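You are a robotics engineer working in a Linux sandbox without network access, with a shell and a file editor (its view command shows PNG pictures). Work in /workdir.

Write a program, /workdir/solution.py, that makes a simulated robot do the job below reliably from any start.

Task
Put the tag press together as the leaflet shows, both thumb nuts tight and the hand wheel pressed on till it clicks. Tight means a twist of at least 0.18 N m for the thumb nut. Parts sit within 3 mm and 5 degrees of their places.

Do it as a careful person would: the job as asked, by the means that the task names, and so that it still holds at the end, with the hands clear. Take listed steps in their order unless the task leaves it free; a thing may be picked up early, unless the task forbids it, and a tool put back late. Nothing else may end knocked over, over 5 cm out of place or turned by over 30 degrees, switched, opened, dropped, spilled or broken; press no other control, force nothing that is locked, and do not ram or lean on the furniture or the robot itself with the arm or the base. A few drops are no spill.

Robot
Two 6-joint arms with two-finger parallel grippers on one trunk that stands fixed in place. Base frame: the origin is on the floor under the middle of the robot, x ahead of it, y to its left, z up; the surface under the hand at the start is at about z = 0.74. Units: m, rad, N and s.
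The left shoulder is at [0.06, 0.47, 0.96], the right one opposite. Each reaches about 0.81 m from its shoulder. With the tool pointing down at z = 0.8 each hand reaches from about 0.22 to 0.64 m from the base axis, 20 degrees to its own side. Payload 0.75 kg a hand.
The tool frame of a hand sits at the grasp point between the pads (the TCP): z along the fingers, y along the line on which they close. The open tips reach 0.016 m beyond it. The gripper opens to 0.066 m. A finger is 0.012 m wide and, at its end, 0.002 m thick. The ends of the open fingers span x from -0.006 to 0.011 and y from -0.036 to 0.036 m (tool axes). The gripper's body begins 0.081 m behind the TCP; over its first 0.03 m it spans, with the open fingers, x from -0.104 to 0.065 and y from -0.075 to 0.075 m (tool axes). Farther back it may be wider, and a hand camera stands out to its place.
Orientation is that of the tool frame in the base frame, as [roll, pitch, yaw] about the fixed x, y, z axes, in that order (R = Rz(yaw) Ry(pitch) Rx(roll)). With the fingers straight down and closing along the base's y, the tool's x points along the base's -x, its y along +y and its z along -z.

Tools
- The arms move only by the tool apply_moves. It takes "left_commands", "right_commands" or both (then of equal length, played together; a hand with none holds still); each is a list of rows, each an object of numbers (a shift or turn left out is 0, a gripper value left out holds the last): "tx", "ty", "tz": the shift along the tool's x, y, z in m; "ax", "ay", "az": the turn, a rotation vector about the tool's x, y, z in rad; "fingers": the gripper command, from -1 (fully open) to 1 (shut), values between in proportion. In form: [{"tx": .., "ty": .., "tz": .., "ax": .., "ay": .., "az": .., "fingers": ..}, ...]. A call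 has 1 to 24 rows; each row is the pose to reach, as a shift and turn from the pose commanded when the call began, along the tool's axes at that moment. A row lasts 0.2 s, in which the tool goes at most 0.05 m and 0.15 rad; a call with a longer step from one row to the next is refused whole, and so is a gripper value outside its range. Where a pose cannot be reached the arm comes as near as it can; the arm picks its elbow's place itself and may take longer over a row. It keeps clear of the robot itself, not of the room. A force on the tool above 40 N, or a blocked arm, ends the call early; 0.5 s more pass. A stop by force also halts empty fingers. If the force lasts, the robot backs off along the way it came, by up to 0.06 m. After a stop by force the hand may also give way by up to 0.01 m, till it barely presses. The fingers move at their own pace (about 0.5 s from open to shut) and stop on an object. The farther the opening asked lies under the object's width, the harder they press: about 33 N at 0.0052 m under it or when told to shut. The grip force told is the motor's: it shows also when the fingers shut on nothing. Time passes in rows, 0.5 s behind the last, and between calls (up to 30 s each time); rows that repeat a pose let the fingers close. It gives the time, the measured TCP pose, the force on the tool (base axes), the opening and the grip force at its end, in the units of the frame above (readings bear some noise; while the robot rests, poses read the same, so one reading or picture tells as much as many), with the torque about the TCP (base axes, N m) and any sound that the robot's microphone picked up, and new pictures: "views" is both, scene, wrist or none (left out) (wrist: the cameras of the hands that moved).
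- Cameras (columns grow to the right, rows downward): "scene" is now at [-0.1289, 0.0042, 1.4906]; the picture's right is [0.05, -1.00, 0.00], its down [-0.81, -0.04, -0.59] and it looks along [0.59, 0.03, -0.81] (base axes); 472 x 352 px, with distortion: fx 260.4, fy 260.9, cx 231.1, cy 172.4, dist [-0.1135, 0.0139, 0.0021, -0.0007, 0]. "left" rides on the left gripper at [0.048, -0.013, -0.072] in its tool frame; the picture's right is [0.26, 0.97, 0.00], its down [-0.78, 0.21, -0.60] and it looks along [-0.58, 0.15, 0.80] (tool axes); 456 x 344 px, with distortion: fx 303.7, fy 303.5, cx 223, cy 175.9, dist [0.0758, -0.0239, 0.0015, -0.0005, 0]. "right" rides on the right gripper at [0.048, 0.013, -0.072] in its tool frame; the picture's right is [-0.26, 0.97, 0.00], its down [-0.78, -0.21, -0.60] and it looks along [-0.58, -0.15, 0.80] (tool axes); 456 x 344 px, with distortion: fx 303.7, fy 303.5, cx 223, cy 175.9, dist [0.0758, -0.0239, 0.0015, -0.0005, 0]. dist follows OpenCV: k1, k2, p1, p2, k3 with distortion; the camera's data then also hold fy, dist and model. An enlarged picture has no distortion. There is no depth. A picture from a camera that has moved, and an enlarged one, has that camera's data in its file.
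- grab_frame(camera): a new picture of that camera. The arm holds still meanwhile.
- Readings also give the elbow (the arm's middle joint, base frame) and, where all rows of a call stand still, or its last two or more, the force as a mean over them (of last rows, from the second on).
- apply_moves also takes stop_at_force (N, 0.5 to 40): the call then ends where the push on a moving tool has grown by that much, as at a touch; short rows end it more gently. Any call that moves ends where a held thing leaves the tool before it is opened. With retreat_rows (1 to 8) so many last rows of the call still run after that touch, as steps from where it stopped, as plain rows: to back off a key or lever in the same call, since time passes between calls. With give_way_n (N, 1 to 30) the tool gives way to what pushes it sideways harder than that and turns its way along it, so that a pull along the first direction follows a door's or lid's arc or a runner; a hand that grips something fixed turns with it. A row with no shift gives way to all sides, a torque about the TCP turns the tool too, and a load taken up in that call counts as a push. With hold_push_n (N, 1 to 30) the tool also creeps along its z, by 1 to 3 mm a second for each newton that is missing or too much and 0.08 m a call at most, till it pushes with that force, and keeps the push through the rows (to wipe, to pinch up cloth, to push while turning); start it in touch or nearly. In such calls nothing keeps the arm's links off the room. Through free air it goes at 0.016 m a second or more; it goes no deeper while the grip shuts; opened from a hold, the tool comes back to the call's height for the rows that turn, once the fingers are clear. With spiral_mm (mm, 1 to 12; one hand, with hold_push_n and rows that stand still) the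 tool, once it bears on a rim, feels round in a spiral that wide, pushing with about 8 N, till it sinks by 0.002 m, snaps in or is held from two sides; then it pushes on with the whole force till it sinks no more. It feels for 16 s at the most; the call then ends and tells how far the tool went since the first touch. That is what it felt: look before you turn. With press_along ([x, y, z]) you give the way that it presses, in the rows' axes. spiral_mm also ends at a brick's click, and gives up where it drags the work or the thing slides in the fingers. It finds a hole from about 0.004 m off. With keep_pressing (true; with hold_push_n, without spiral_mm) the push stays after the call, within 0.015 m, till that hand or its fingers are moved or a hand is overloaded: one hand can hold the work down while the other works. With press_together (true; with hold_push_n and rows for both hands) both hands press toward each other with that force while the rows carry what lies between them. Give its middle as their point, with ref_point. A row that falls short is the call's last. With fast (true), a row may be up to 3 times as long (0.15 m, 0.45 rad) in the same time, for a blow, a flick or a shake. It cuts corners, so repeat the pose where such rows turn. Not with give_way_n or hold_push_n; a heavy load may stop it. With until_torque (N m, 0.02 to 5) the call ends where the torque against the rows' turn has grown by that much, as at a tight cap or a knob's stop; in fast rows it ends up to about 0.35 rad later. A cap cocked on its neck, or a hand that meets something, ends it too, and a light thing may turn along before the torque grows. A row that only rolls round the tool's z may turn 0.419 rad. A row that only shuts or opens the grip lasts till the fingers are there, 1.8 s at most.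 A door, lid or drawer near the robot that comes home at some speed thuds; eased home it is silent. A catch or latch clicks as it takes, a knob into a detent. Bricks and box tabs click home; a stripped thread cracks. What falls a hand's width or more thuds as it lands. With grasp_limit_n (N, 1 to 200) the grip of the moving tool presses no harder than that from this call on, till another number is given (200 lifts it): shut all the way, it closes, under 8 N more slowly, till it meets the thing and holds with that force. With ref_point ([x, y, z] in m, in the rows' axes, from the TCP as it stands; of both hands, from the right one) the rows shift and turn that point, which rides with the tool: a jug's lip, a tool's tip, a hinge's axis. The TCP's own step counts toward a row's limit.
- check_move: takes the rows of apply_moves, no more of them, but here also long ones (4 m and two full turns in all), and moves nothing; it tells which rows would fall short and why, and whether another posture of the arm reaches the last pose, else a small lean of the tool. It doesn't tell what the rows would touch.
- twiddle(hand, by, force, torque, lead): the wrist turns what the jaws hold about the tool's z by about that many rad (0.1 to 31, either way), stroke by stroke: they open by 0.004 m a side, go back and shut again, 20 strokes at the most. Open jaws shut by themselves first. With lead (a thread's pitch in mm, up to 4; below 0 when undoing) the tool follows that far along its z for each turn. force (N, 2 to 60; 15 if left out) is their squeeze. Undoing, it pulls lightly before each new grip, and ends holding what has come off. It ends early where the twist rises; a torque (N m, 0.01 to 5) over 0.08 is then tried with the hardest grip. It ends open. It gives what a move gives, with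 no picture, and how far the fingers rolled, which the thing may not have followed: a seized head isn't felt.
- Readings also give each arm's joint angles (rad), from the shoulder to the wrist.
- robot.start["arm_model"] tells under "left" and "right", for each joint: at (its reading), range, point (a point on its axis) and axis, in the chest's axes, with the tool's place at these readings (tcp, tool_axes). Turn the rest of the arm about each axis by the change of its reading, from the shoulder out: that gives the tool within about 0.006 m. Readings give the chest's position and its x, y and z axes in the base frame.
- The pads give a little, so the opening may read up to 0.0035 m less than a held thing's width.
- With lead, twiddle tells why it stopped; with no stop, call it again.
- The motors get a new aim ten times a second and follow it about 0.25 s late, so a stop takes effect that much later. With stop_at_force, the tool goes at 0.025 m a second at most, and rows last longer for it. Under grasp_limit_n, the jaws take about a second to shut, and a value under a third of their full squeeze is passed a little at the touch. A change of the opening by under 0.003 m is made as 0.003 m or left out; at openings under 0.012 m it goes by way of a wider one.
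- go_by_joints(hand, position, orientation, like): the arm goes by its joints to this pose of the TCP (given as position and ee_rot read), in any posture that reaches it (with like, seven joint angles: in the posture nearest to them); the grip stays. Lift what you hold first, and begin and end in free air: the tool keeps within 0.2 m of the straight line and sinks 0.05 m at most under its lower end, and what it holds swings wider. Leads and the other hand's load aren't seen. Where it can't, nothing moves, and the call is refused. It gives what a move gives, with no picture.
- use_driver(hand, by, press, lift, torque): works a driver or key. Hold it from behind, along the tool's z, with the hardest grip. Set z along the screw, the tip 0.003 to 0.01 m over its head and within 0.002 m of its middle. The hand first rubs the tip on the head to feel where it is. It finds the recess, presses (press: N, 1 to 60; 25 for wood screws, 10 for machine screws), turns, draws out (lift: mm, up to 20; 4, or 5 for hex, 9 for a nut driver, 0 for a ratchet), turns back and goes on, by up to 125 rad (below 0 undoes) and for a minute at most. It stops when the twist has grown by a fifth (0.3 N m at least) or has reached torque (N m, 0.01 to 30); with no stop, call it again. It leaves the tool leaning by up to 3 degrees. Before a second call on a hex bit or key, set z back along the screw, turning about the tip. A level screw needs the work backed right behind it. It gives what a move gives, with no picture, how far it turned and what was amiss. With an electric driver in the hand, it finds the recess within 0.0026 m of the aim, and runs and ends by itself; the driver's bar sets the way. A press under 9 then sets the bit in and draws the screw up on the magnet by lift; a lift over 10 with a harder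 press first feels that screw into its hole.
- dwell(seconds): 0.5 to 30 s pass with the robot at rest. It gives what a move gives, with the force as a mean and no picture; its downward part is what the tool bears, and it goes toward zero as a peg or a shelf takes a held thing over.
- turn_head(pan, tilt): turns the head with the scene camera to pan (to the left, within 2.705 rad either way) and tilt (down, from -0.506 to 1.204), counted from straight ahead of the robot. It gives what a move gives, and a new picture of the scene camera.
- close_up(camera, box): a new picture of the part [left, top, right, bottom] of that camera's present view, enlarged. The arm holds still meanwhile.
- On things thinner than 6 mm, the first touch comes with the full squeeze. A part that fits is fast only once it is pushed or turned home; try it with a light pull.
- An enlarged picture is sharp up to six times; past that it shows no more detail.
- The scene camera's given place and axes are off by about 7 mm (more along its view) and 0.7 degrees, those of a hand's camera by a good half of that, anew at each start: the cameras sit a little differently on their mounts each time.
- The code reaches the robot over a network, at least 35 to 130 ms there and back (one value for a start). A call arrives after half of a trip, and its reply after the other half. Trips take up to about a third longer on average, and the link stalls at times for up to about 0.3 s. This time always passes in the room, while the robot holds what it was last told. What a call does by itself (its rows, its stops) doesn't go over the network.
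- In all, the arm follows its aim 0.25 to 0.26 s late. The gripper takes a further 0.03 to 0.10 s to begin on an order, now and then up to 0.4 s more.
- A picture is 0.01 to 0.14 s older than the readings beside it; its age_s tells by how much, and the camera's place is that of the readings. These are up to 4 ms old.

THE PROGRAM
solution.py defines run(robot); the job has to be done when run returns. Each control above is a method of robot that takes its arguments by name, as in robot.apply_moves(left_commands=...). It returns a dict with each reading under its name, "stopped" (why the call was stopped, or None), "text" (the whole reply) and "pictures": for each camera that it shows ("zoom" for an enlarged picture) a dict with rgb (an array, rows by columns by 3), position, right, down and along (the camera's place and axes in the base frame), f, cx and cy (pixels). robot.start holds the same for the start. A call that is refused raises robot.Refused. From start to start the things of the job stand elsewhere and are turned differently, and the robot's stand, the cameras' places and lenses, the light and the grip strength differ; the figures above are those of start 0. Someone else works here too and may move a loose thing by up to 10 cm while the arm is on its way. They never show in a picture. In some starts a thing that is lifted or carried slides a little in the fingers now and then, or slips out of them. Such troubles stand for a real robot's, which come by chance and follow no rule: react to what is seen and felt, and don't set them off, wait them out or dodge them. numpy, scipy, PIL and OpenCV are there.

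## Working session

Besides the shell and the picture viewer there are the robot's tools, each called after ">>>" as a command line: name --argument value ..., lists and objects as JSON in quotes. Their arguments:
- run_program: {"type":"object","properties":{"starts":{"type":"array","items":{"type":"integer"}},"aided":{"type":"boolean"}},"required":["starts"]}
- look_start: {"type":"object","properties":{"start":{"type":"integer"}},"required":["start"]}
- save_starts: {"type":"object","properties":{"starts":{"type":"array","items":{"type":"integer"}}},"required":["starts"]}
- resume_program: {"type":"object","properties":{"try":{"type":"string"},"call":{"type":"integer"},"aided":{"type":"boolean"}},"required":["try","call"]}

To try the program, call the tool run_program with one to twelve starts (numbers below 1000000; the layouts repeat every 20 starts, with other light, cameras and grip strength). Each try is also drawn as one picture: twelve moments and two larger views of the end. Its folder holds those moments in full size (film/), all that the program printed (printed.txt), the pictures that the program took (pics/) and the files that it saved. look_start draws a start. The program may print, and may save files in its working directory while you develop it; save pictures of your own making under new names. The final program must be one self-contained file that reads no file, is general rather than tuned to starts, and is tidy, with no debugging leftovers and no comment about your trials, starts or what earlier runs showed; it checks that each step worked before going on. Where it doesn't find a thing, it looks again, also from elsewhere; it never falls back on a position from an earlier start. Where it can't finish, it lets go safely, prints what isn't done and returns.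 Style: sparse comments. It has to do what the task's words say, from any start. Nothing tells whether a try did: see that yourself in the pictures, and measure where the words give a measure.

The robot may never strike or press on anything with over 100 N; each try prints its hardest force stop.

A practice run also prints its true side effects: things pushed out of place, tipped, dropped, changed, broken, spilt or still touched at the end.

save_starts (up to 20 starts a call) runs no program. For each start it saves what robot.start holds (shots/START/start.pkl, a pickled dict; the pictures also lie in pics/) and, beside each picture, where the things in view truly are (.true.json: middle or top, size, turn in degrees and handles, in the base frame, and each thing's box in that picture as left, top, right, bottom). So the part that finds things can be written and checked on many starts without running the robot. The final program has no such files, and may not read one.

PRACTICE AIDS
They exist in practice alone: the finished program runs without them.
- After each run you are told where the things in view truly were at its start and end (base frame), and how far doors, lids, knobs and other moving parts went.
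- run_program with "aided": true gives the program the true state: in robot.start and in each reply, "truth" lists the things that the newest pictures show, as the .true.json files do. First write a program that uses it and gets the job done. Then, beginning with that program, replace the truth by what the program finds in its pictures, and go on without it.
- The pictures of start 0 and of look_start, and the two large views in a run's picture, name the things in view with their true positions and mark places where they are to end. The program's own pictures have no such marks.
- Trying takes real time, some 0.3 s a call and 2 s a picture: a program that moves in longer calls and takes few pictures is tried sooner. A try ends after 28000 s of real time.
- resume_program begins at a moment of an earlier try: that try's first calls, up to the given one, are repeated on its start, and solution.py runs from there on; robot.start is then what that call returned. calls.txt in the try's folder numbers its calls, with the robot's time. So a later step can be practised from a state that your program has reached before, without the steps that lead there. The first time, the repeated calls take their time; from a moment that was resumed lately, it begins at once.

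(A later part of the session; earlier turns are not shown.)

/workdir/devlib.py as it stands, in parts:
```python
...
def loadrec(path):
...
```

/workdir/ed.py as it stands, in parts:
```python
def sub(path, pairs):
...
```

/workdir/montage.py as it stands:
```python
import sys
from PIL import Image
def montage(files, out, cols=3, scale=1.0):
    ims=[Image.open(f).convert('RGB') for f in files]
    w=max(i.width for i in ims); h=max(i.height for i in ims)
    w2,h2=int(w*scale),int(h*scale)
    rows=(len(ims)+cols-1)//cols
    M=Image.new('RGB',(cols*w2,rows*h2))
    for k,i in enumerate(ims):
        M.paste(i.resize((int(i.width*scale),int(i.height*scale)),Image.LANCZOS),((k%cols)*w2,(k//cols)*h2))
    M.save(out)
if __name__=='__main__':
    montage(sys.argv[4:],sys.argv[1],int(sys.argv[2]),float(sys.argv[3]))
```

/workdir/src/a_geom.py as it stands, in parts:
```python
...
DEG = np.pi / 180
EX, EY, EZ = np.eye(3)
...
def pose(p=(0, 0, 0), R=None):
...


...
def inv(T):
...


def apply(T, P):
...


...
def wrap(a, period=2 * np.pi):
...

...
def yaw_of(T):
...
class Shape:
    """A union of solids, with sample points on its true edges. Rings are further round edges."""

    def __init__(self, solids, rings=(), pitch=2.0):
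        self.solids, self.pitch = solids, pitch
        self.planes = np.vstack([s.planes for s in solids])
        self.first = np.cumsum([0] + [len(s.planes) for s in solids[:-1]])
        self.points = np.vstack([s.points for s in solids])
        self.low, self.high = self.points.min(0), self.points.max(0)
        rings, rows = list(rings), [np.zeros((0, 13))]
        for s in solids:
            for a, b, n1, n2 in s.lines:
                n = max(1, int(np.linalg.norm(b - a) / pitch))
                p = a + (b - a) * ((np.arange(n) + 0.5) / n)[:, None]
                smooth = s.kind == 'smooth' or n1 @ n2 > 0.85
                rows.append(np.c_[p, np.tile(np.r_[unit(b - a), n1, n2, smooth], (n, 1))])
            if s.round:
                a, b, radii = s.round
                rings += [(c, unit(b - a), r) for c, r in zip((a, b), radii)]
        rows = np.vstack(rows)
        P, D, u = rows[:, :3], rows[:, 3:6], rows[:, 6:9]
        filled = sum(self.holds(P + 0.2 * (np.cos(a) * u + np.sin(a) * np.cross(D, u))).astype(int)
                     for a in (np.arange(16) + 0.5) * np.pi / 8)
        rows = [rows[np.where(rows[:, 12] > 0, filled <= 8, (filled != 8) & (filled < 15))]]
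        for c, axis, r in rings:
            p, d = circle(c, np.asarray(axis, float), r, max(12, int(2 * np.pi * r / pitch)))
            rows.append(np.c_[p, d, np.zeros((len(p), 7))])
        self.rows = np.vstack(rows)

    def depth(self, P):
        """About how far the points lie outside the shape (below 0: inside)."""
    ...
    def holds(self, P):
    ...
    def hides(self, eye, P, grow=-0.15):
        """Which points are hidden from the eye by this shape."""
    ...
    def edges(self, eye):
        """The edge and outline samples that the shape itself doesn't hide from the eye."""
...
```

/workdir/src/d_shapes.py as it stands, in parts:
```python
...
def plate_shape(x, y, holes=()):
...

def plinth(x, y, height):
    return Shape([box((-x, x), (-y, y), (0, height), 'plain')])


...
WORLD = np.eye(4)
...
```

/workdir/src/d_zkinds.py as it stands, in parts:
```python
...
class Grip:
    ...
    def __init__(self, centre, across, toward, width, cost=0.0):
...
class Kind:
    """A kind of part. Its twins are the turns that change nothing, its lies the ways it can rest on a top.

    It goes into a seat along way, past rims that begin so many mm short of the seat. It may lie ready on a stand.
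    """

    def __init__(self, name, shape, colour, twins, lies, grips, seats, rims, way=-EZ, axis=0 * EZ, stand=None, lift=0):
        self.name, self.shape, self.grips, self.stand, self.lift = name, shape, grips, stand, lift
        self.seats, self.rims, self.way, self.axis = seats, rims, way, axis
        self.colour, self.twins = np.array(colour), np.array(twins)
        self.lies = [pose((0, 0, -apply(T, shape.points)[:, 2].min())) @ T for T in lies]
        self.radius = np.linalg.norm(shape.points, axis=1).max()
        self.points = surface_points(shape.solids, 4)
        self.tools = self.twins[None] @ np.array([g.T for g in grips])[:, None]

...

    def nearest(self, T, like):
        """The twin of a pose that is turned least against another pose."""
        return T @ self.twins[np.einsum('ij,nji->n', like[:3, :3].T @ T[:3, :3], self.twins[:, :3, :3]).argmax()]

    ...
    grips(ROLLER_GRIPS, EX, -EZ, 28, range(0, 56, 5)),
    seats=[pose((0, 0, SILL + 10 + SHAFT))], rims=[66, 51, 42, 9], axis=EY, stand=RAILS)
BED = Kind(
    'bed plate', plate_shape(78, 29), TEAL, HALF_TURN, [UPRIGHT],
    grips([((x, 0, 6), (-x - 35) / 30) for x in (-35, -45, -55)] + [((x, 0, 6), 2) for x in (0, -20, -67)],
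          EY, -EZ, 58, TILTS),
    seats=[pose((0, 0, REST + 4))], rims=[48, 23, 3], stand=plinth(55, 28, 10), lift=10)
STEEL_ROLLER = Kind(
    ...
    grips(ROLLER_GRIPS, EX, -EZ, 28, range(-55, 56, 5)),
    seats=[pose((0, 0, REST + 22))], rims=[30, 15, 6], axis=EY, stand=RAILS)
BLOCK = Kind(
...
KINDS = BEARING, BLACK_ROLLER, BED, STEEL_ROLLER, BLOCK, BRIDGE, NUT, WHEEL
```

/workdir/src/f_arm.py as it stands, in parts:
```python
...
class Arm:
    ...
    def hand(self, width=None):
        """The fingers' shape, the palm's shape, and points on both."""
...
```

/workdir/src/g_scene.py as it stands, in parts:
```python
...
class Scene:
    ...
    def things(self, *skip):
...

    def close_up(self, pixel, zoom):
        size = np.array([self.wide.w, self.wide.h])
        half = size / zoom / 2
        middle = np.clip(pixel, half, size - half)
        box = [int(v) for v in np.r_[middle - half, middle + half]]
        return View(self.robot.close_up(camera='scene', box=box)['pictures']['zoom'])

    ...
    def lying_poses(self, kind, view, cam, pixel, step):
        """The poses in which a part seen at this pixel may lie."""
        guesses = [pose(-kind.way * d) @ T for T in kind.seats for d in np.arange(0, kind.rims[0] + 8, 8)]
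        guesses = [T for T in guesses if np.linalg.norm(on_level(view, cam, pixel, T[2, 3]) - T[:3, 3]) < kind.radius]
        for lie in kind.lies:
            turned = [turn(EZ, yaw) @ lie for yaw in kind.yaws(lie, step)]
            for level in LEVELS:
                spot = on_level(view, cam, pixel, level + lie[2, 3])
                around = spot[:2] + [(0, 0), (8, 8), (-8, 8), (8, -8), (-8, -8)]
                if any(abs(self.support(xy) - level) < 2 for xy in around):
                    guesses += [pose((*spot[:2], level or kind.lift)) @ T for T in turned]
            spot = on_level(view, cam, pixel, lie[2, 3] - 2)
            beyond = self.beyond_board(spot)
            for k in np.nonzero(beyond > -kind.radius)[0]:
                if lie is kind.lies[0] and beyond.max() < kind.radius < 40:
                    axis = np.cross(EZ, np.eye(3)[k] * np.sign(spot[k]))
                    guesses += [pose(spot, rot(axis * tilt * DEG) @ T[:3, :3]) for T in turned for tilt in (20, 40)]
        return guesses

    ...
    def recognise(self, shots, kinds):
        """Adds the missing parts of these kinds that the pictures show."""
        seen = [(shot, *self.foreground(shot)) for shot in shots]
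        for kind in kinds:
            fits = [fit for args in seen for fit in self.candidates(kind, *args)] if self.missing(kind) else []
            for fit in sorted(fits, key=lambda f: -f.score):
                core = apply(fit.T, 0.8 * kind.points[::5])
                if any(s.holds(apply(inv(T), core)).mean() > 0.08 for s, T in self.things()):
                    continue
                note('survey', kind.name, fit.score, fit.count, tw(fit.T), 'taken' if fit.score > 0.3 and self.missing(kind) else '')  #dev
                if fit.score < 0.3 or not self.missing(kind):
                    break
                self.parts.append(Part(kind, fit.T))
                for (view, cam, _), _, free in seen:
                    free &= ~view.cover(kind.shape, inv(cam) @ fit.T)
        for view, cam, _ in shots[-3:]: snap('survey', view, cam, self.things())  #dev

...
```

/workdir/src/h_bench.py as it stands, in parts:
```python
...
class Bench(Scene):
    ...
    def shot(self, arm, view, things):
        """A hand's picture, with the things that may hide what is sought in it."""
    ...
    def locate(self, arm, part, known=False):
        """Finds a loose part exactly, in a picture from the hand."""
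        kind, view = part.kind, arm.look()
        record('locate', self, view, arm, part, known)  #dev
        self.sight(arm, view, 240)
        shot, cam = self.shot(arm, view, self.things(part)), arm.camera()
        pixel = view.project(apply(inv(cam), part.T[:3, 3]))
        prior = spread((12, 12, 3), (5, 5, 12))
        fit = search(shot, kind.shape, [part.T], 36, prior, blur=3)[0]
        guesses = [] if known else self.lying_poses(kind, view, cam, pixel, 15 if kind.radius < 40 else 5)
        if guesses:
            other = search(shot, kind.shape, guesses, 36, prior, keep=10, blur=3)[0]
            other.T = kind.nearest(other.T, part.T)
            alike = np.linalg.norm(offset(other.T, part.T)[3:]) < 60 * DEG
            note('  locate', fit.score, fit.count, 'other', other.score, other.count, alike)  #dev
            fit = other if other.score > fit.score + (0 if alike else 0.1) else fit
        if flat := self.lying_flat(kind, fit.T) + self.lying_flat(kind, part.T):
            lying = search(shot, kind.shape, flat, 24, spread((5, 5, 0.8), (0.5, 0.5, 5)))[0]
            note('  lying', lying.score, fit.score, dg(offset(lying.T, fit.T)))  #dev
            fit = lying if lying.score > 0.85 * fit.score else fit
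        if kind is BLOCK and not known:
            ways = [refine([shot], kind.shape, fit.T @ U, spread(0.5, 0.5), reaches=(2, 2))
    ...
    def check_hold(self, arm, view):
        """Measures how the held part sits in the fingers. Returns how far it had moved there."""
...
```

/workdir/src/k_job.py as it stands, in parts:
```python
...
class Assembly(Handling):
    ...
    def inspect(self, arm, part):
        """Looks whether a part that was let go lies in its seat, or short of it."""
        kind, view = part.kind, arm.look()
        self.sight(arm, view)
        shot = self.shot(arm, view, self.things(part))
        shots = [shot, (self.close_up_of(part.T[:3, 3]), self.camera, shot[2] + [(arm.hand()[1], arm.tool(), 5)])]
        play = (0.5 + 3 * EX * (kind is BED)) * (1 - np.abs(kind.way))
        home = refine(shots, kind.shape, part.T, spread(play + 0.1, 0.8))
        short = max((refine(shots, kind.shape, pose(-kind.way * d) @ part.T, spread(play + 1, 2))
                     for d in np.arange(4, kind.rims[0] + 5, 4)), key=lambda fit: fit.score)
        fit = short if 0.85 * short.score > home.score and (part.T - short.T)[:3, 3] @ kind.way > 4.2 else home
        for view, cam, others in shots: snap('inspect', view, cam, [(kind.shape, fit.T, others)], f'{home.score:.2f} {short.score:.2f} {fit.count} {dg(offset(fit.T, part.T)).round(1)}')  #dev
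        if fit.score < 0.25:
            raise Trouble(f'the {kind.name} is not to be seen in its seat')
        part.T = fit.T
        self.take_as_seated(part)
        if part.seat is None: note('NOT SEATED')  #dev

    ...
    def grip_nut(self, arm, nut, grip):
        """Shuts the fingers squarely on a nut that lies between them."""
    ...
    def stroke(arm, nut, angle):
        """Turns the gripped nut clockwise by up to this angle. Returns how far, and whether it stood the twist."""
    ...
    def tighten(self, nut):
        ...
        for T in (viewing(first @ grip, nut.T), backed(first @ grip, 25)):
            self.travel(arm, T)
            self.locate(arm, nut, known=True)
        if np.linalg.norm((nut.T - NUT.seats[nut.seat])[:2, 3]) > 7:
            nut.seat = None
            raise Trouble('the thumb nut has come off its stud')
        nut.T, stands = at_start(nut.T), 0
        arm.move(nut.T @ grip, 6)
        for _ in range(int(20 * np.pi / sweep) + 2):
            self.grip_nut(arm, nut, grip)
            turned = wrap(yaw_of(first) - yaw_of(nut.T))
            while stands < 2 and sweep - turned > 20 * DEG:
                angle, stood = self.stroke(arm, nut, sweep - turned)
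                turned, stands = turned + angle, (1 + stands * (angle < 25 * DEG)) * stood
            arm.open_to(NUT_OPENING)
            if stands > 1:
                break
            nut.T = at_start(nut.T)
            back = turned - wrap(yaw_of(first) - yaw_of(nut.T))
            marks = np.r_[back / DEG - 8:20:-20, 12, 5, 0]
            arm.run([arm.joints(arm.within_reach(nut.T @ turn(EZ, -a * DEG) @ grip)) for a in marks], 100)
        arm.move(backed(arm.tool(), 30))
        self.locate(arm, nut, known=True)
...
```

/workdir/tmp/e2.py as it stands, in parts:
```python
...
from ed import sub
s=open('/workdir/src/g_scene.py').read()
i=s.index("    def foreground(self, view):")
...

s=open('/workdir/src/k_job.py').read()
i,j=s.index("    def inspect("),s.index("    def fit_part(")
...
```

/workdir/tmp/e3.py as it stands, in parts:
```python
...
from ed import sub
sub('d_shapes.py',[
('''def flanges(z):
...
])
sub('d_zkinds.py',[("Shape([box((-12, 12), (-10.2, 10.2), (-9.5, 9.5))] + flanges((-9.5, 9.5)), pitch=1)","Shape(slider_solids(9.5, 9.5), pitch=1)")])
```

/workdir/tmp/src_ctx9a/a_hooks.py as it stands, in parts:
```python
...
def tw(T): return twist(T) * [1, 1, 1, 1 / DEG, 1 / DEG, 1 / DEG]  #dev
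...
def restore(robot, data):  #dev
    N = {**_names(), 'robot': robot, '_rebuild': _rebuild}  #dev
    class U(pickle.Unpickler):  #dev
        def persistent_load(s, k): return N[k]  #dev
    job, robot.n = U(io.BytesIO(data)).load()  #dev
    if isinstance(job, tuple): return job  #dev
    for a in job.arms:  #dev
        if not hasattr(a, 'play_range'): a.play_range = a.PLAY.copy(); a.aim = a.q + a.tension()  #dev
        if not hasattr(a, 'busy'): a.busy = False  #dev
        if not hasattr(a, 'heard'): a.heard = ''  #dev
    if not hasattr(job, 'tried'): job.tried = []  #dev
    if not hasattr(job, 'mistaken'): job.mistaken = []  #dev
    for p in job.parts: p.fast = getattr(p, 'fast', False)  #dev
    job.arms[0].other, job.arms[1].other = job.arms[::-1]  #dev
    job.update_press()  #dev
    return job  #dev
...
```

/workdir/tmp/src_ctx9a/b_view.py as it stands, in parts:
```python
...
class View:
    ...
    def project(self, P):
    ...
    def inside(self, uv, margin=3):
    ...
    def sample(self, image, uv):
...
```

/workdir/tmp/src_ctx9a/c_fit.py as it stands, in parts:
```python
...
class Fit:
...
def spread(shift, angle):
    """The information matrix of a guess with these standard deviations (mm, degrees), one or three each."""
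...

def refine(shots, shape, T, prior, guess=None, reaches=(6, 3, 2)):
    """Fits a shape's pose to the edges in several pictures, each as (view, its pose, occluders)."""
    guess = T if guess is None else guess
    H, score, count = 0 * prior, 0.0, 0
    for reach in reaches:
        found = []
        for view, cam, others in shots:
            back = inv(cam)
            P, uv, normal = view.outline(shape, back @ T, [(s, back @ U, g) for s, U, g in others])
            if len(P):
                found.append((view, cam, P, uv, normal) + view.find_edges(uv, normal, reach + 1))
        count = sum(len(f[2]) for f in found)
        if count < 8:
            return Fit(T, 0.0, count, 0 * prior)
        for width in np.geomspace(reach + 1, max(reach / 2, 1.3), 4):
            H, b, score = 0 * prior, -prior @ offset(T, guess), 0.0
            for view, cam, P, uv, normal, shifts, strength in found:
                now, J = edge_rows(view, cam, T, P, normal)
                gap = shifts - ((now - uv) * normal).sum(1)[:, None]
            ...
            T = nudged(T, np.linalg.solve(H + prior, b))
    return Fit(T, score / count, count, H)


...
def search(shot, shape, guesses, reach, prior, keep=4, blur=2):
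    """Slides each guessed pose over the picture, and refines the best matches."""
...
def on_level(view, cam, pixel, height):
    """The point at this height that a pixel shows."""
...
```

View /workdir/tmp/m.jpg

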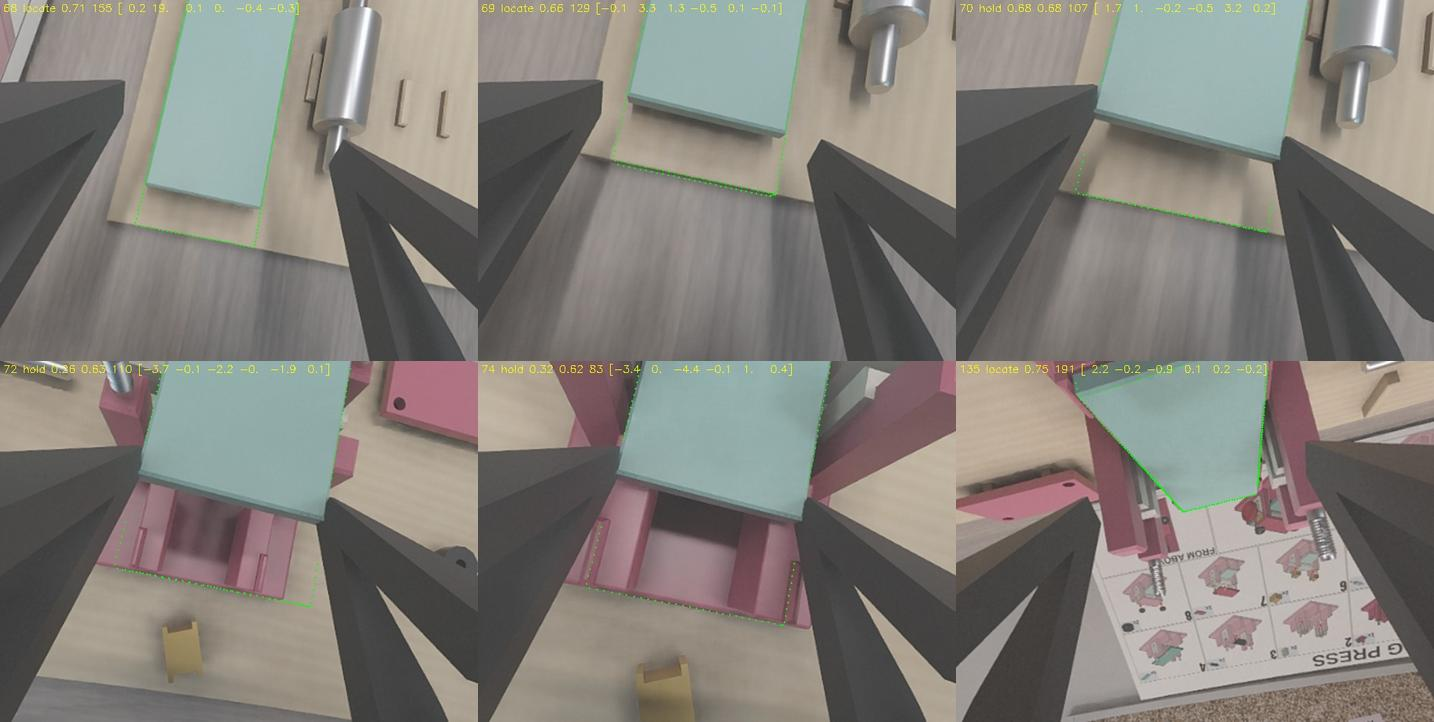

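```bash
cd /workdir && cat > t_pure.py <<'E'
from devlib import *
import collections,os,re
os.chdir('/tmp')
def purity(shot, kind, T, tol=0.16):
    view, cam, others = shot
    P = apply(T, kind.inner)
    uv = view.project(apply(inv(cam), P)); seen = view.inside(uv)
    for shape, U, grow in others:
        if seen.any(): seen[seen] = ~shape.hides(apply(inv(U), cam[:3, 3]), apply(inv(U), P[seen]), grow + 1)
    if seen.sum() < 10: return 1.0
    hue = view.sample(view.tone, uv[None, seen])[0][:, 1:]
    return (np.linalg.norm(hue - np.median(hue, 0), axis=1) < tol).mean()
for k in KINDS:
    g=np.stack(np.meshgrid(*[np.arange(a+1.5,b,3) for a,b in zip(k.shape.low,k.shape.high)]),-1).reshape(-1,3)
    g=g[k.shape.depth(g)<-1]; k.inner=g[::max(1,len(g)//400)|1]
res=collections.defaultdict(list)
for f in sorted(glob.glob('/workdir/runs/048*/r*_*.pkl')):
    a=loadrec(f); job,view,arm=a[:3]
    if 'hold' in f:
        kind=arm.held.kind; shot=view, arm.mount, [(arm.hand()[0], WORLD, 1.2)]
        fit=refine([shot], kind.shape, arm.in_hand, spread((1.2, 0.5, 1.2), (0.8, 2, 0.8)))
    else:
        part=a[3]; kind=part.kind; shot=job.shot(arm, view, job.things(part))
        fit=search(shot, kind.shape, [part.T], 36, spread((12, 12, 3), (5, 5, 12)), blur=3)[0]
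    res[kind.name,'hold' in f].append((round(purity(shot,kind,fit.T),2),round(fit.score,2),re.sub(r'.*start(\d+)/r(\d+).*',r'\1/\2',f)))
for k,v in sorted(res.items()):
    v.sort(); print(k,len(v),'median',v[len(v)//2][0],' '.join(f'{p}:{s}:{n}' for p,s,n in v[:7]))
E
python3 t_pure.py
```

```text
('bed plate', False) 34 median 1.0 0.66:0.68:57/069 0.68:0.54:57/081 0.8:0.56:57/094 0.83:0.5:57/092 0.84:0.55:57/083 0.84:0.75:57/068 0.91:0.51:57/085
('bed plate', True) 38 median 1.0 0.57:0.6:57/076 0.62:0.32:57/074 0.66:0.68:57/070 0.67:0.26:57/072 0.94:0.37:45/050 0.98:0.55:57/123 0.99:0.32:57/105
('black roller', False) 24 median 1.0 0.99:0.62:62/052 0.99:0.63:62/051 0.99:0.66:56/048 0.99:0.68:56/051 0.99:0.77:56/052 0.99:0.77:57/054 1.0:0.6:46/047
('black roller', True) 32 median 1.0 0.7:0.37:56/057 0.83:0.37:46/053 0.88:0.41:47/048 0.95:0.55:57/063 0.96:0.46:45/041 0.98:0.47:62/057 0.99:0.67:56/049
('brass block', False) 39 median 0.99 0.54:0.63:45/102 0.6:0.71:40/091 0.62:0.66:45/101 0.62:0.81:62/106 0.66:0.81:46/102 0.77:0.66:46/155 0.81:0.6:43/089
('brass block', True) 80 median 0.75 0.24:0.36:46/161 0.43:0.57:43/092 0.45:0.49:40/100 0.46:0.61:47/109 0.46:0.74:46/107 0.47:0.32:45/107 0.51:0.73:40/118
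('bridge', False) 20 median 0.98 0.91:0.66:40/124 0.91:0.79:47/115 0.92:0.84:62/121 0.93:0.87:45/126 0.93:0.87:56/110 0.95:0.86:45/125 0.98:0.71:62/120
('bridge', True) 27 median 0.86 0.66:0.83:62/124 0.68:0.73:62/125 0.69:0.78:56/114 0.69:0.86:56/113 0.82:0.65:46/171 0.82:0.83:46/170 0.82:0.84:62/122
('forked bearing', False) 32 median 1.0 0.82:0.59:45/015 0.84:0.55:45/014 0.99:0.56:62/016 0.99:0.72:57/014 1.0:0.55:47/017 1.0:0.59:56/036 1.0:0.6:47/018
('forked bearing', True) 52 median 1.0 0.29:0.34:47/023 0.5:0.24:40/020 0.5:0.27:45/020 0.6:0.35:62/021 0.73:0.64:57/047 0.75:0.58:43/022 0.85:0.66:45/016
('hand wheel', False) 16 median 0.86 0.64:0.69:45/197 0.64:0.72:56/170 0.68:0.76:45/196 0.71:0.78:56/169 0.72:0.68:57/273 0.73:0.75:57/272 0.84:0.64:62/205
('hand wheel', True) 32 median 0.87 0.4:0.69:45/198 0.5:0.71:57/274 0.6:0.71:56/171 0.7:0.67:46/321 0.73:0.59:40/218 0.8:0.65:47/226 0.81:0.62:62/206
('steel roller', False) 18 median 0.89 0.73:0.47:47/063 0.74:0.39:40/062 0.77:0.49:40/063 0.79:0.52:47/064 0.8:0.55:62/076 0.83:0.49:62/075 0.84:0.5:57/141
('steel roller', True) 52 median 0.9 0.77:0.56:62/077 0.79:0.57:47/065 0.79:0.57:62/089 0.81:0.58:62/083 0.81:0.58:62/085 0.81:0.62:40/068 0.82:0.46:56/075
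('thumb nut', False) 83 median 0.99 0.72:0.6:47/223 0.83:0.64:40/213 0.88:0.57:45/168 0.89:0.81:47/125 0.89:0.84:45/169 0.92:0.62:40/167 0.93:0.7:43/183
('thumb nut', True) 66 median 0.99 0.83:0.86:57/221 0.85:0.82:56/146 0.86:0.72:47/128 0.87:0.71:45/172 0.88:0.76:40/138 0.89:0.63:46/180 0.91:0.74:46/178
```

```bash
cd /workdir && awk '/CHECKPOINT 426/,/CHECKPOINT 509/' runs/048_start45/notes.txt | grep -v '^travel\|feed\|survey\|lying' | cut -c1-150 | tail -28; awk '/CHECKPOINT 299/,/CHECKPOINT 338/' runs/048_start45/notes.txt | grep 'GRASP\|hold\|said\|TROUB\|PLAN' | cut -c1-200
```

```text
stroke 120.63 299.47 [-0.49  0.37  0.06  0.09 -0.15 -0.2 ] [ 4.42 -6.77  0.45] [-0.06 -0.2   0.11] 25.80 857.10
  [s156_nut] 0.76 171 [-0.1  0.2  0.2  0.   0.   2.1] [-1.8  0.7 -0.1 -0.3 -0.2  2. ]
stroke 119.79 302.10 [-0.49  0.69  0.55  0.29 -0.11 -0.31] [ 5.72 -8.21  1.17] [0.07 0.1  0.13] 26.60 877.10
  [s157_nut] 0.74 171 [-0.2 -0.   0.   0.   0.   2.2] [ 0.  -1.1 -0.9  0.2  0.1  2.2]
stroke 118.74 302.16 [-0.05  0.21  0.35  0.14  0.07 -0.14] [ 8.09 -9.15  0.96] [-0.09  0.14  0.16] 26.60 896.40
  [s158_nut] 0.72 171 [ 0.   0.3 -0.1  0.   0.  -0. ] [-2.2 -0.4 -0.4  0.  -0.1 -0.1]
stroke 117.55 299.99 [-0.59  0.44 -0.15 -0.18  0.32 -0.37] [ 3.64 -5.1  -0.1 ] [-0.32 -0.2   0.1 ] 25.80 921.70
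  [s159_nut] 0.70 171 [-0.1  0.1  0.1  0.   0.   2.6] [-3.4 -0.2  1.3  0.1  0.1  2.3]
  [s160_nut] 0.66 171 [-0.2  0.  -0.1  0.   0.   0.6] [-0.5 -1.9 -0.2  0.1  0.1  0.2]
  said left ['stopped in row 8 (left hand): the torque grew by the amount asked; the commanded pose is now the measured one']
stroke 116.56 134.17 [-1.41 -0.35  0.1   0.29 -0.22  1.61] [-1.66  1.36 -1.29] [ 0.18 -0.33  0.29] 25.80 945.30
  said left ['stopped in row 19 (left hand): the held thing left the tool; the commanded pose is now the measured one']
stroke 116.09 168.96 [ 9.21 -5.84  0.72 -0.11  1.63  0.02] [ 0.02  1.04 -0.75] [-0.13 -0.01 -0.06] 0.00 958.60
TROUBLE the hand has left the thumb nut 
track 0.53 1377 [-4.18 18.84 -0.    0.   -0.    9.32]
CHECKPOINT 495 t 971.50 cpu 161.19 12:07:13
===== a thumb nut is not tight
SWEEP left 270.00 [ -19.45   47.96  129.5    96.71 -151.81   -0.  ]
  [s164_locate] 0.78 177 [ 1.9 -0.3 -0.9  0.4 -0.1 -1.9]
  [s165_locate] 0.78 171 [-0.2 -0.5  0.7 -0.1  0.2  0.8]
  [s166_nut] 0.73 171 [ 0.  -0.1  0.4  0.   0.  -0.8] [ 0.9  1.2 -2.   0.   0.  -0.6]
  said left ['stopped in row 3 (left hand): the torque grew by the amount asked; the commanded pose is now the measured one']
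stroke 116.18 4.97 [-0.5   0.31  0.19 -0.1   0.09 -3.65] [ 2.3  -2.64  2.91] [0.25 0.27 0.05] 26.00 987.70
  said left ['stopped in row 2 (left hand): the torque grew by the amount asked; the commanded pose is now the measured one']
stroke 116.16 4.97 [-0.92  0.12 -0.01 -0.04  0.1  -4.11] [-1.67  1.99 -0.81] [-0.03 -0.16  0.15] 26.00 989.90
  [s167_locate] 0.82 171 [-0.2 -0.1 -0.2  0.2  0.   9.8]
NUT True [-19.19  44.34 115.98   0.25  -0.05  48.06]
CHECKPOINT 509 t 993.00 cpu 163.33 12:07:40
PLAN bridge right 5.82 1 seat [  0.   0. 104.] grip [   0.      4.87    8.98  119.27 -119.27   15.7 ] tool [  87.44 -164.42   21.98 -119.55 -118.9   -15.19]
GRASP bridge miss [ 0.94  0.53 -1.44 -0.24  0.07 -0.13] after [ 1.35  0.09 -1.4   0.03 -0.03 -0.31] width 55.20 56 32.60
  said right ['stopped in row 8 (right hand): the held thing left the tool; the commanded pose is now the measured one']
TROUBLE the bridge slipped out of the fingers 
PLAN bridge right 6.19 1 seat [  0.   0. 104.] grip [  0.     0.01  10.51 116.4  116.4  -20.53] tool [  87.26 -160.69   23.43 -115.89  117.35   20.48]
GRASP bridge miss [ 0.38  0.08 -1.34  0.18 -0.11  0.12] after [-0.94 -1.11 -1.1   0.12 -0.24 -0.05] width 55.20 56 32.90
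  [s121_hold] 0.79 0.79 121 [-1.2 -0.  -0.1 -0.1 -0.1 -0.2]
  said right ['stopped in row 5 (right hand): the held thing left the tool; the commanded pose is now the measured one']
TROUBLE the bridge slipped out of the fingers 
```

```bash
cd /workdir && python3 - <<'E'
import glob,re
for d in sorted(glob.glob('runs/03[23]*')+glob.glob('runs/048*')):
    out='';stood=False;n=0
    for l in open(d+'/notes.txt'):
        if l.startswith('SWEEP'): out+=f'\n   {l.split()[1][0]}{float(l.split()[2]):.0f}:';n=0
        if 'torque grew' in l: stood=True
        if l.startswith('stroke'):
            w=l.replace('[',' ').replace(']',' ').split(); n+=1
            if stood or prev: out+=f' #{n} z{float(w[1]):.1f} {float(w[2]):.0f}{"*" if stood else ""} M{float(w[14]):.2f}'
            prev=stood; stood=False
        if l.startswith('CHECK'): prev=False
    print(d[5:],out.replace('\n   ',' || '))
E
```

```text
032_start26  || r120: #19 z115.9 30* M0.08 #20 z115.9 5* M-0.07 || l120: #19 z115.8 25* M0.09 #20 z115.8 10* M-0.02
032_start28  || l300: #8 z115.9 100* M-0.15 #9 z115.9 5* M0.19 || l120: #19 z116.2 25* M0.28 #20 z116.1 96 M0.32 #21 z116.1 15* M0.08 #22 z116.0 5* M0.13
032_start30  || l120: #19 z115.6 25* M0.20 #20 z115.6 44* M-0.03 #21 z115.6 25* M0.03 || r120: #1 z115.7 15* M-0.05 #2 z115.7 5* M0.23 || l300: #8 z115.1 90* M0.05 #9 z115.1 5* M-0.05
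032_start37  || r180: #13 z115.6 30* M0.25 #14 z115.6 15* M-0.03 || r120: #19 z115.6 30* M0.11 #20 z115.6 5* M0.35
032_start39  || r300: #8 z116.0 90* M0.10 #9 z116.0 10* M0.14 || l300: #8 z116.0 149* M0.08 #9 z116.0 5* M0.11
032_start58  || r120: #19 z115.8 54* M-0.04 #20 z115.8 5* M-0.01 || r120: #19 z117.0 15* M0.13 #20 z116.9 5* M0.06
033_start21  || r300: #8 z116.5 91* M-0.05 #9 z116.2 5* M0.22 || r180: #13 z115.4 30* M0.13 #14 z115.4 20* M0.34
033_start24  || r120: #19 z116.6 87* M-0.03 #20 z116.3 5* M0.08 || l300: #8 z115.7 85* M0.12 #9 z115.7 15* M0.27
033_start29  || l300: #8 z115.6 89* M0.09 #9 z115.6 5* M0.12 || r120: #19 z116.2 45* M0.21 #20 z116.1 10* M-0.01
033_start31  || r120: #19 z115.7 25* M0.26 #20 z115.7 45* M0.27 #21 z115.7 5* M0.40 || l300: #8 z117.0 104* M0.23 #9 z116.7 10* M0.09
033_start32  || l90: #25 z115.1 40* M0.02 #26 z115.1 5* M0.16 || l300: #8 z115.8 81* M-0.03 #9 z115.8 5* M0.17
033_start34  || r300: #8 z116.7 90* M0.25 #9 z116.4 15* M0.24 || r150: #15 z115.8 96* M0.35 #16 z115.8 5* M0.16
033_start35  || r120: #19 z116.4 30* M0.17 #20 z116.3 10* M-0.05 || l300: #8 z115.1 81* M0.03 #9 z115.1 5* M0.26
033_start42 
048_start40  || l300: #8 z115.5 94* M0.03 #9 z115.5 5* M0.02 || l120: #19 z115.5 10* M0.16 #20 z115.5 10* M0.21
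048_start43  || r150: #15 z116.3 94* M0.00 #16 z116.0 5* M0.11 || r120: #19 z115.6 30* M0.22 #20 z115.6 10* M0.09
048_start45  || l300: #8 z116.6 134* M0.29 #9 z116.1 169 M-0.06 || l270: #1 z116.2 5* M0.05 #2 z116.2 5* M0.15 || l300: #8 z116.2 115* M0.12 #9 z116.0 5* M0.10
048_start46  || r120: #19 z115.5 39* M-0.19 #20 z115.5 5* M0.19 || l90: #25 z115.8 40* M-0.10 #26 z115.8 20* M0.22
048_start47  || l300: #8 z115.9 95* M0.00 #9 z115.9 5* M0.02 || l90: #25 z116.3 39* M-0.10 #26 z116.2 5* M0.14
048_start56  || r300: #8 z116.2 95* M0.29 #9 z116.0 10* M0.08 || r300: #8 z115.8 99* M0.10 #9 z115.8 5* M0.25
048_start57  || r300: #8 z115.8 90* M0.27 #9 z115.8 35* M0.19 #10 z115.8 5* M0.28 || r120: #19 z116.0 35* M0.17 #20 z116.0 5* M0.13
048_start62  || r300: #8 z116.5 84* M0.10 #9 z116.2 5* M0.12 || r180: #13 z116.0 35* M0.07 #14 z116.0 15* M0.39
```

```bash
cd /workdir && python3 - <<'E'
from ed import sub
sub('k_job.py',[("""        for _ in range(int(20 * np.pi / sweep) + 2):
            self.grip_nut(arm, nut, grip)
            turned = wrap(yaw_of(first) - yaw_of(nut.T))
            while stands < 2 and sweep - turned > 20 * DEG:
                angle, stood = self.stroke(arm, nut, sweep - turned)
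                turned, stands = turned + angle, (1 + stands * (angle < 25 * DEG)) * stood
""","""        for _ in range(int(20 * np.pi / sweep) + 3):
            self.grip_nut(arm, nut, grip)
            turned = wrap(yaw_of(first) - yaw_of(nut.T))
            angle, stood = self.stroke(arm, nut, 35 * DEG if stands else sweep - turned)
            turned, stands = turned + angle, (stands + 1) * stood
""")])
sub('a_geom.py',[("        self.solids, self.pitch = solids, pitch\n","        self.solids, self.pitch, self.filling = solids, pitch, None\n"),
('''    """A union of solids, with sample points on its true edges. Rings are further round edges."""
''','''    """A union of solids, with sample points on its true edges. Rings are further round edges.

    A filling is a set of points within that must all show the same hue.
    """
''')])
sub('c_fit.py',[("def refine(",'''def purity(shot, P):
    """Of those of the points that are in view, the share that shows their main hue."""
    view, cam, others = shot
    uv = view.project(apply(inv(cam), P))
    seen = view.inside(uv)
    for shape, T, grow in others:
        seen &= ~shape.hides(apply(inv(T), cam[:3, 3]), apply(inv(T), P), grow + 1)
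    if seen.sum() < 10:
        return 1.0
    hues = view.sample(view.tone, uv[None, seen])[0, :, 1:]
    return (np.linalg.norm(hues - np.median(hues, 0), axis=1) < 0.18).mean()


def refine('''),
("    return Fit(T, score / count, count, H)\n","""    if shape.filling is not None:
        score *= min(purity(shots[0], apply(T, shape.filling)) + 0.03, 1) ** 3
    return Fit(T, score / count, count, H)
""")])
sub('d_shapes.py',[("def plinth(","""def bed_shape():
    shape = plate_shape(78, 29)
    shape.filling = np.array([(x, y, 0) for x in range(-76, 77, 2) for y in (-25, -12, 0, 12, 25)])
    return shape


def plinth(""")])
sub('d_zkinds.py',[("'bed plate', plate_shape(78, 29),","'bed plate', bed_shape(),")])
E
cat > t_bed.py <<'E'
from devlib import *
import os,re
os.chdir('/tmp')
class Eye:
    n=0;t=0
fill=BED.shape.filling
def note(*a): pass
def snap(*a): pass
def record(*a): pass
for f in sorted(glob.glob('/workdir/runs/0[34][238]*/r*_*.pkl')):
    try: a=loadrec(f)
    except Exception as e: continue
    job,view,arm=a[:3]
    kind=arm.held.kind if 'hold' in f else a[3].kind
    if kind is not BED: continue
    out=[]
    for BED.shape.filling in (None,fill):
        a=loadrec(f); job,view,arm=a[:3]
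        for s in (job.press,): s.filling=None
        if 'hold' in f:
            b=arm.in_hand; job.check_hold(arm,view); out.append((inv(b)@arm.in_hand)[:3,3])
        else:
            arm.look=lambda: view; b=a[3].T
            try: job.locate(arm,a[3],a[4]); out.append((inv(b)@a[3].T)[:3,3])
            except Trouble: out.append(np.full(3,99.))
    d=np.linalg.norm(out[0]-out[1])
    print(re.sub(r'.*start(\d+)/r(\d+)_(.).*',r'\1/\2\3',f), *([o.round(1) for o in out]+['\n'] if d>0.5 else []),end=' ')
E
python3 t_bed.py
```

```text
Traceback (most recent call last):
  File "/workdir/t_bed.py", line 24, in <module>
    try: job.locate(arm,a[3],a[4]); out.append((inv(b)@a[3].T)[:3,3])
         ~~~~~~~~~~^^^^^^^^^^^^^^^
  File "/workdir/src/h_bench.py", line 206, in locate
    record('locate', self, view, arm, part, known)  #dev
    ~~~~~~^^^^^^^^^^^^^^^^^^^^^^^^^^^^^^^^^^^^^^^^
  File "/workdir/src/a_hooks.py", line 28, in record
    checkpoint(job, f'r{len(LOG):03d}_{tag}.pkl', (dict(rgb=view.rgb, f=view.f[0], fy=view.f[1], cx=view.c[0], cy=view.c[1], dist=view.dist, position=view.told[:3, 3] / 1000, right=view.told[:3, 0], down=view.told[:3, 1], along=view.told[:3, 2]),) + args)  #dev
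    ~~~~~~~~~~^^^^^^^^^^^^^^^^^^^^^^^^^^^^^^^^^^^^^^^^^^^^^^^^^^^^^^^^^^^^^^^^^^^^^^^^^^^^^^^^^^^^^^^^^^^^^^^^^^^^^^^^^^^^^^^^^^^^^^^^^^^^^^^^^^^^^^^^^^^^^^^^^^^^^^^^^^^^^^^^^^^^^^^^^^^^^^^^^^^^^^^^^^^^^^^^^^^^^^^^^^^^^^^^^^^^^^^^^^^^^^^^^^^^^^^^^^^^^^^^^
  File "/workdir/src/a_hooks.py", line 38, in checkpoint
    if name: return P(open(name, 'wb')).dump(((job, more), job.robot.n))  #dev
                    ~~~~~~~~~~~~~~~~~~~~~~~~^^^^^^^^^^^^^^^^^^^^^^^^^^^^
_pickle.PicklingError: Can't pickle <function <lambda> at 0x7f3a7abb6e80>: attribute lookup <lambda> on __main__ failed
```

```bash
cd /workdir && sed -i 's/^def note(\*a): pass/import devlib\ndevlib.note=devlib.snap=devlib.record=lambda *a: None/; /^def snap/d; /^def record/d' t_bed.py && sed -i 's/^    job.update_press()  #dev/    job.update_press()  #dev/; s/^    if isinstance(job, tuple): return job  #dev/    if isinstance(job, tuple): return job  #dev/' src/a_hooks.py && sed -i 's/^fill=BED.shape.filling/fill=BED.shape.filling; Shape.filling=None/' t_bed.py && python3 t_bed.py 2>&1 | cut -c1-900
```

```text
26/065l 26/066l 26/068l 26/069h 26/071h 26/072h 28/053l 28/054l 28/055h 28/057h 28/059h 30/056l 30/057l 30/058h 30/060h 30/061h 37/063l 37/064l 37/065h 37/067h 37/069h 39/047l 39/048l 39/049h 39/051h 39/053h 58/064l 58/065l 58/066h 58/067h 58/069h 21/068l 21/069l 21/070h 21/072h 21/074h 24/047l 24/048l 24/049h 24/051h 24/053h 29/047l 29/048l 29/049h 29/051h 29/052h 31/051l 31/053l 31/054h 31/056h 31/058h 31/063l 31/065l 31/067h 31/069h 31/071h 32/049l 32/051l 32/052h 32/054h 32/056h 34/063l 34/064l 34/065h 34/067h 34/069h 35/087l 35/088l 35/089h 35/091h 35/092h 35/094h 42/061l 42/062l 42/063h 42/065h 42/067h 40/048l 40/050l 40/051h 40/053h 40/055h 40/057h 43/062l 43/063l 43/067l 43/068l 43/069h 43/071h 43/072h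 45/046l 45/047l 45/048h 45/050h 45/052h 46/058l 46/059l 46/060l 46/061h 46/063h 46/064h 46/066h 47/053l 47/054l 47/055h 47/057h 47/058h 47/059h 56/062l 56/063l 56/064l 56/065h 56/0
 57/069l [3.3 0.1 1.3] [-20.1   0.2   0.5] 
 57/070h [-1.1  1.   1.4] [0. 0. 0.] 
 57/072h [ 4.2 -0.  -0.9] [0. 0. 0.] 
 57/074h [5.6 0.1 0.8] [0. 0. 0.] 
 57/076h [0.9 0.1 1. ] [0. 0. 0.] 
 57/081l [  2.6   1.8 -35.6] [-19.7   2.2 -33.7] 
 57/083l 57/085l 57/090l [-36.1   0.   -0.8] [  4.5   4.3 -40.2] 
 57/092l 57/094l [-8.9 -0.1 -1.8] [99. 99. 99.] 
 57/099l 57/101l 57/103l 57/105h 57/107h 57/109h 57/111h 57/112h 57/116l 57/117l 57/121l 57/122l 57/123h 57/125h 57/127h 57/129h 57/134l 62/062l 62/063l 62/064h 62/066h 62/068h 62/070h 
```

```bash
cd /workdir && cat > t_bed2.py <<'E'
from devlib import *
import devlib,os
os.chdir('/workdir/tmp'); os.system('rm -f s0*.jpg notes.txt')
devlib.record=lambda *a: None
Shape.filling=None
for n in sys.argv[1:]:
    job,view,arm,part,known=loadrec(glob.glob(f'/workdir/runs/048_start57/r{n}_*')[0]); arm.look=lambda: view
    print(n,'before',tw(part.T))
    try: job.locate(arm,part,known); print(tw(part.T))
    except Trouble as e: print(e)
os.system('grep -v sight notes.txt; python3 ../montage.py m.jpg 3 0.7 s0*locate.jpg')
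E
python3 t_bed2.py 068 081 083 090 092 094
```

```text
  locate 0.69 163 other 0.71 162 True
  lying 0.69 0.71 [ 0.02 -0.07  0.27 -0.18 -0.05  0.04]
  [s000_locate] 0.69 163 [ 0.1 -1.1  0.2 -0.1 -0.4 -0.2]
  locate 0.18 185 other 0.48 220 True
  [s002_locate] 0.48 220 [ 19.6  -1.5 -33.8  -1.8  -7.7  -1.2]
  locate 0.35 208 other 0.45 189 True
  [s004_locate] 0.45 189 [17.6  0.1 -1.1 -4.6  0.4 -0.1]
  locate 0.69 153 other 0.69 64 True
  lying 0.66 0.69 [-1.13 -0.15 -0.82  2.18  6.58  0.52]
  [s006_locate] 0.66 42 [  4.4   4.2 -40.2   0.2  -0.1  -0.2]
  locate 0.41 112 other 0.00 0 True
  [s008_locate] 0.41 112 [ 7.2  0.2  2.1  1.3 -1.7  0.1]
  [s010_locate] 0.32 223 [-1.3 -0.2 -1.6  0.9  0.9  0.2]
068 before [ 90.46 182.78  12.22   0.16   0.2   89.98]
[ 90.56 181.71  12.43  -0.22  -0.05  89.74]
081 before [  -1.39    0.52   92.49   -0.43    1.51 -179.52]
[ 18.18  -0.94  58.66 -11.61   1.38 178.99]
083 before [  -4.1    -0.71   56.9     0.4     7.67 -179.43]
[  13.5    -0.57   55.77   -0.2     0.48 -179.73]
090 before [33.04 -0.52 56.19 -0.25  0.09  0.26]
[37.42  3.67 16.   -0.02  0.02  0.01]
092 before [-3.08 -0.64 55.43 -1.36  0.63  0.15]
[ 4.12 -0.47 57.5  -0.01 -1.04  0.19]
094 before [ 4.12 -0.47 57.5  -0.01 -1.04  0.19]
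the bed plate is not where it was seen
```

View /workdir/tmp/m.jpg

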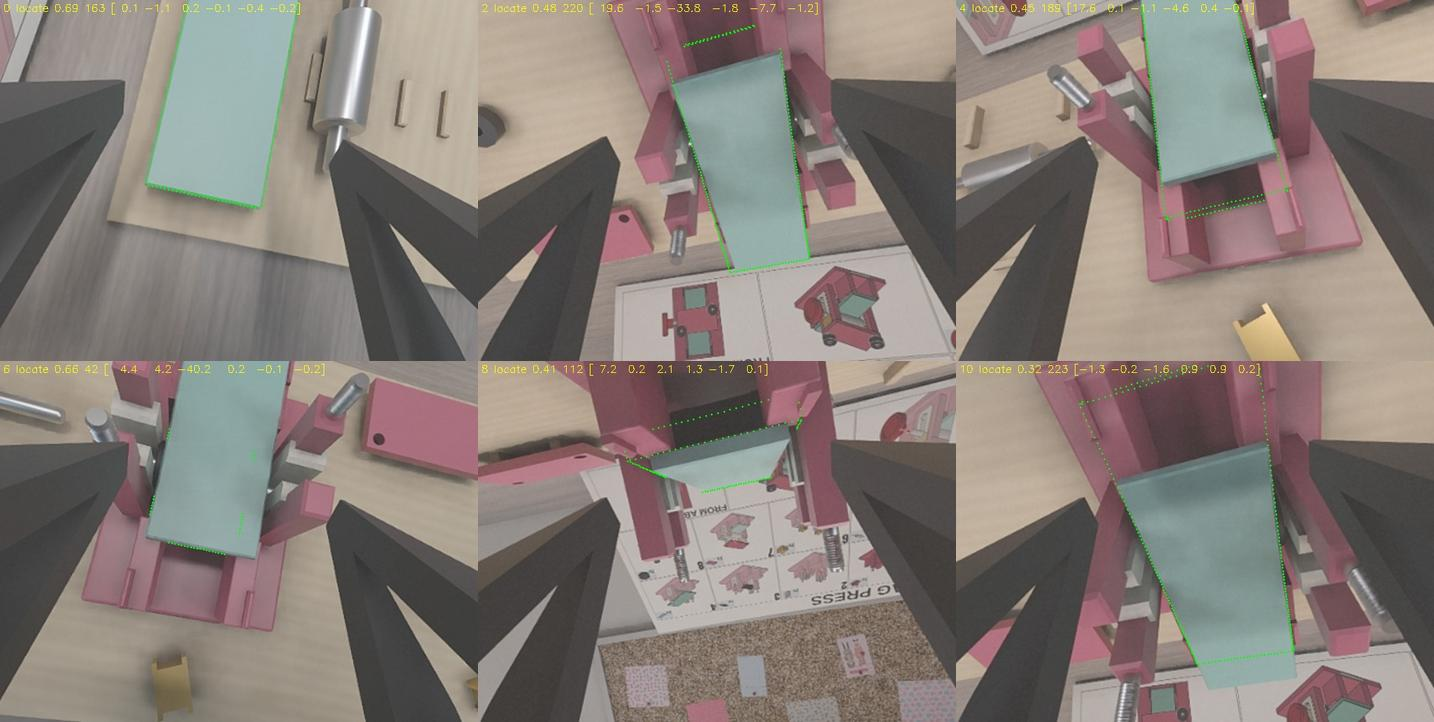

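```bash
cd /workdir && python3 - <<'E'
from ed import sub
sub('d_zkinds.py',[("""    It goes into a seat along way, past rims that begin so many mm short of the seat. It may lie ready on a stand.
""","""    It goes into a seat along way, past rims that begin so many mm short of the seat. It may lie ready on a stand.
    A round part turns freely about its axis; a long one may come to lie in the press shifted along its length.
"""),
("""    def __init__(self, name, shape, colour, twins, lies, grips, seats, rims, way=-EZ, axis=0 * EZ, stand=None, lift=0):
""","""    def __init__(self, name, shape, colour, twins, lies, grips, seats, rims,
                 way=-EZ, axis=0 * EZ, length=0 * EZ, stand=None, lift=0):
"""),
("        self.seats, self.rims, self.way, self.axis = seats, rims, way, axis\n","        self.seats, self.rims, self.way, self.axis, self.length = seats, rims, way, axis, length\n"),
("    def nearest(self, T, like):",'''    def near_seats(self):
        """Poses in a seat, short of it, or shifted there."""
        shifts = np.arange(-48, 49, 12) if self.length.any() else [0]
        return [pose(s * self.length - d * self.way) @ T
                for T in self.seats for d in np.arange(0, self.rims[0] + 8, 8) for s in shifts]

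    def nearest(self, T, like):'''),
("rims=[66, 51, 42, 9], axis=EY,","rims=[66, 51, 42, 9], axis=EY, length=EY,"),
("rims=[48, 23, 3], stand","rims=[48, 23, 3], length=EX, stand"),
("rims=[30, 15, 6], axis=EY,","rims=[30, 15, 6], axis=EY, length=EY,"),
])
sub('g_scene.py',[("""        guesses = [pose(-kind.way * d) @ T for T in kind.seats for d in np.arange(0, kind.rims[0] + 8, 8)]
        guesses = [T for T in guesses if np.linalg.norm(on_level(view, cam, pixel, T[2, 3]) - T[:3, 3]) < kind.radius]
""","""        guesses = [T for T in kind.near_seats()
                   if np.linalg.norm(on_level(view, cam, pixel, T[2, 3]) - T[:3, 3]) < kind.radius]
"""),
("""                core = apply(fit.T, 0.8 * kind.points[::5])
                if any(s.holds(apply(inv(T), core)).mean() > 0.08 for s, T in self.things()):
                    continue
""","""                if self.clashes(kind, fit.T):
                    continue
"""),
("    def close_up(self, pixel, zoom):",'''    def clashes(self, kind, T, *skip):
        """Whether a part at this pose would be stuck in another thing."""
        core = apply(T, 0.8 * kind.points[::5])
        return any(shape.holds(apply(inv(U), core)).mean() > 0.08 for shape, U in self.things(*skip))

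    def close_up(self, pixel, zoom):''')])
sub('h_bench.py',[("""        if guesses:
            other = search(shot, kind.shape, guesses, 36, prior, keep=10, blur=3)[0]
            other.T = kind.nearest(other.T, part.T)
""","""        others = search(shot, kind.shape, guesses, 36, prior, keep=12, blur=3) if guesses else []
        if others := [f for f in others if f.count > 0.5 * fit.count and not self.clashes(kind, f.T, part)]:
            other = others[0]
            other.T = kind.nearest(other.T, part.T)
""")])
sub('k_job.py',[("""        play = (0.5 + 3 * EX * (kind is BED)) * (1 - np.abs(kind.way))
        home = refine(shots, kind.shape, part.T, spread(play + 0.1, 0.8))
        short = max((refine(shots, kind.shape, pose(-kind.way * d) @ part.T, spread(play + 1, 2))
                     for d in np.arange(4, kind.rims[0] + 5, 4)), key=lambda fit: fit.score)
""","""        play = (0.5 + 3 * EX * (kind is BED)) * (1 - np.abs(kind.way))
        home = refine(shots, kind.shape, part.T, spread(play + 0.1, 0.8))
        short = max((refine(shots, kind.shape, pose(-kind.way * d) @ part.T, spread(play + 1, 2))
                     for d in np.arange(4, kind.rims[0] + 5, 4)), key=lambda fit: fit.score)
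""")])
E
python3 t_bed2.py 068 081 083 090 092 094 | grep -v lying
```

```text
  locate 0.69 163 other 0.71 162 True
  [s000_locate] 0.69 163 [ 0.1 -1.1  0.2 -0.1 -0.4 -0.2]
  locate 0.18 185 other 0.74 238 True
  [s002_locate] 0.74 238 [ 32.5  -1.  -36.5  -0.8  -1.1  -0.1]
  locate 0.35 208 other 0.75 169 True
  [s004_locate] 0.75 169 [36.9  0.2 -0.9 -4.7 -0.2 -0.2]
  locate 0.69 153 other 0.70 207 True
  [s006_locate] 0.70 207 [-0.3  0.1  1.8  6.3 -1.5  0.2]
  [s008_locate] 0.41 112 [ 7.2  0.2  2.1  1.3 -1.7  0.1]
  [s010_locate] 0.32 223 [-1.3 -0.2 -1.6  0.9  0.9  0.2]
068 before [ 90.46 182.78  12.22   0.16   0.2   89.98]
[ 90.56 181.71  12.43  -0.22  -0.05  89.74]
081 before [  -1.39    0.52   92.49   -0.43    1.51 -179.52]
[  31.13   -0.44   56.03    1.35    0.26 -179.63]
083 before [  -4.1    -0.71   56.9     0.4     7.67 -179.43]
[  32.8    -0.53   56.      0.68    0.25 -179.82]
090 before [33.04 -0.52 56.19 -0.25  0.09  0.26]
[32.72 -0.42 58.03  6.1  -1.45  0.43]
092 before [-3.08 -0.64 55.43 -1.36  0.63  0.15]
[ 4.12 -0.47 57.5  -0.01 -1.04  0.19]
094 before [ 4.12 -0.47 57.5  -0.01 -1.04  0.19]
the bed plate is not where it was seen
```

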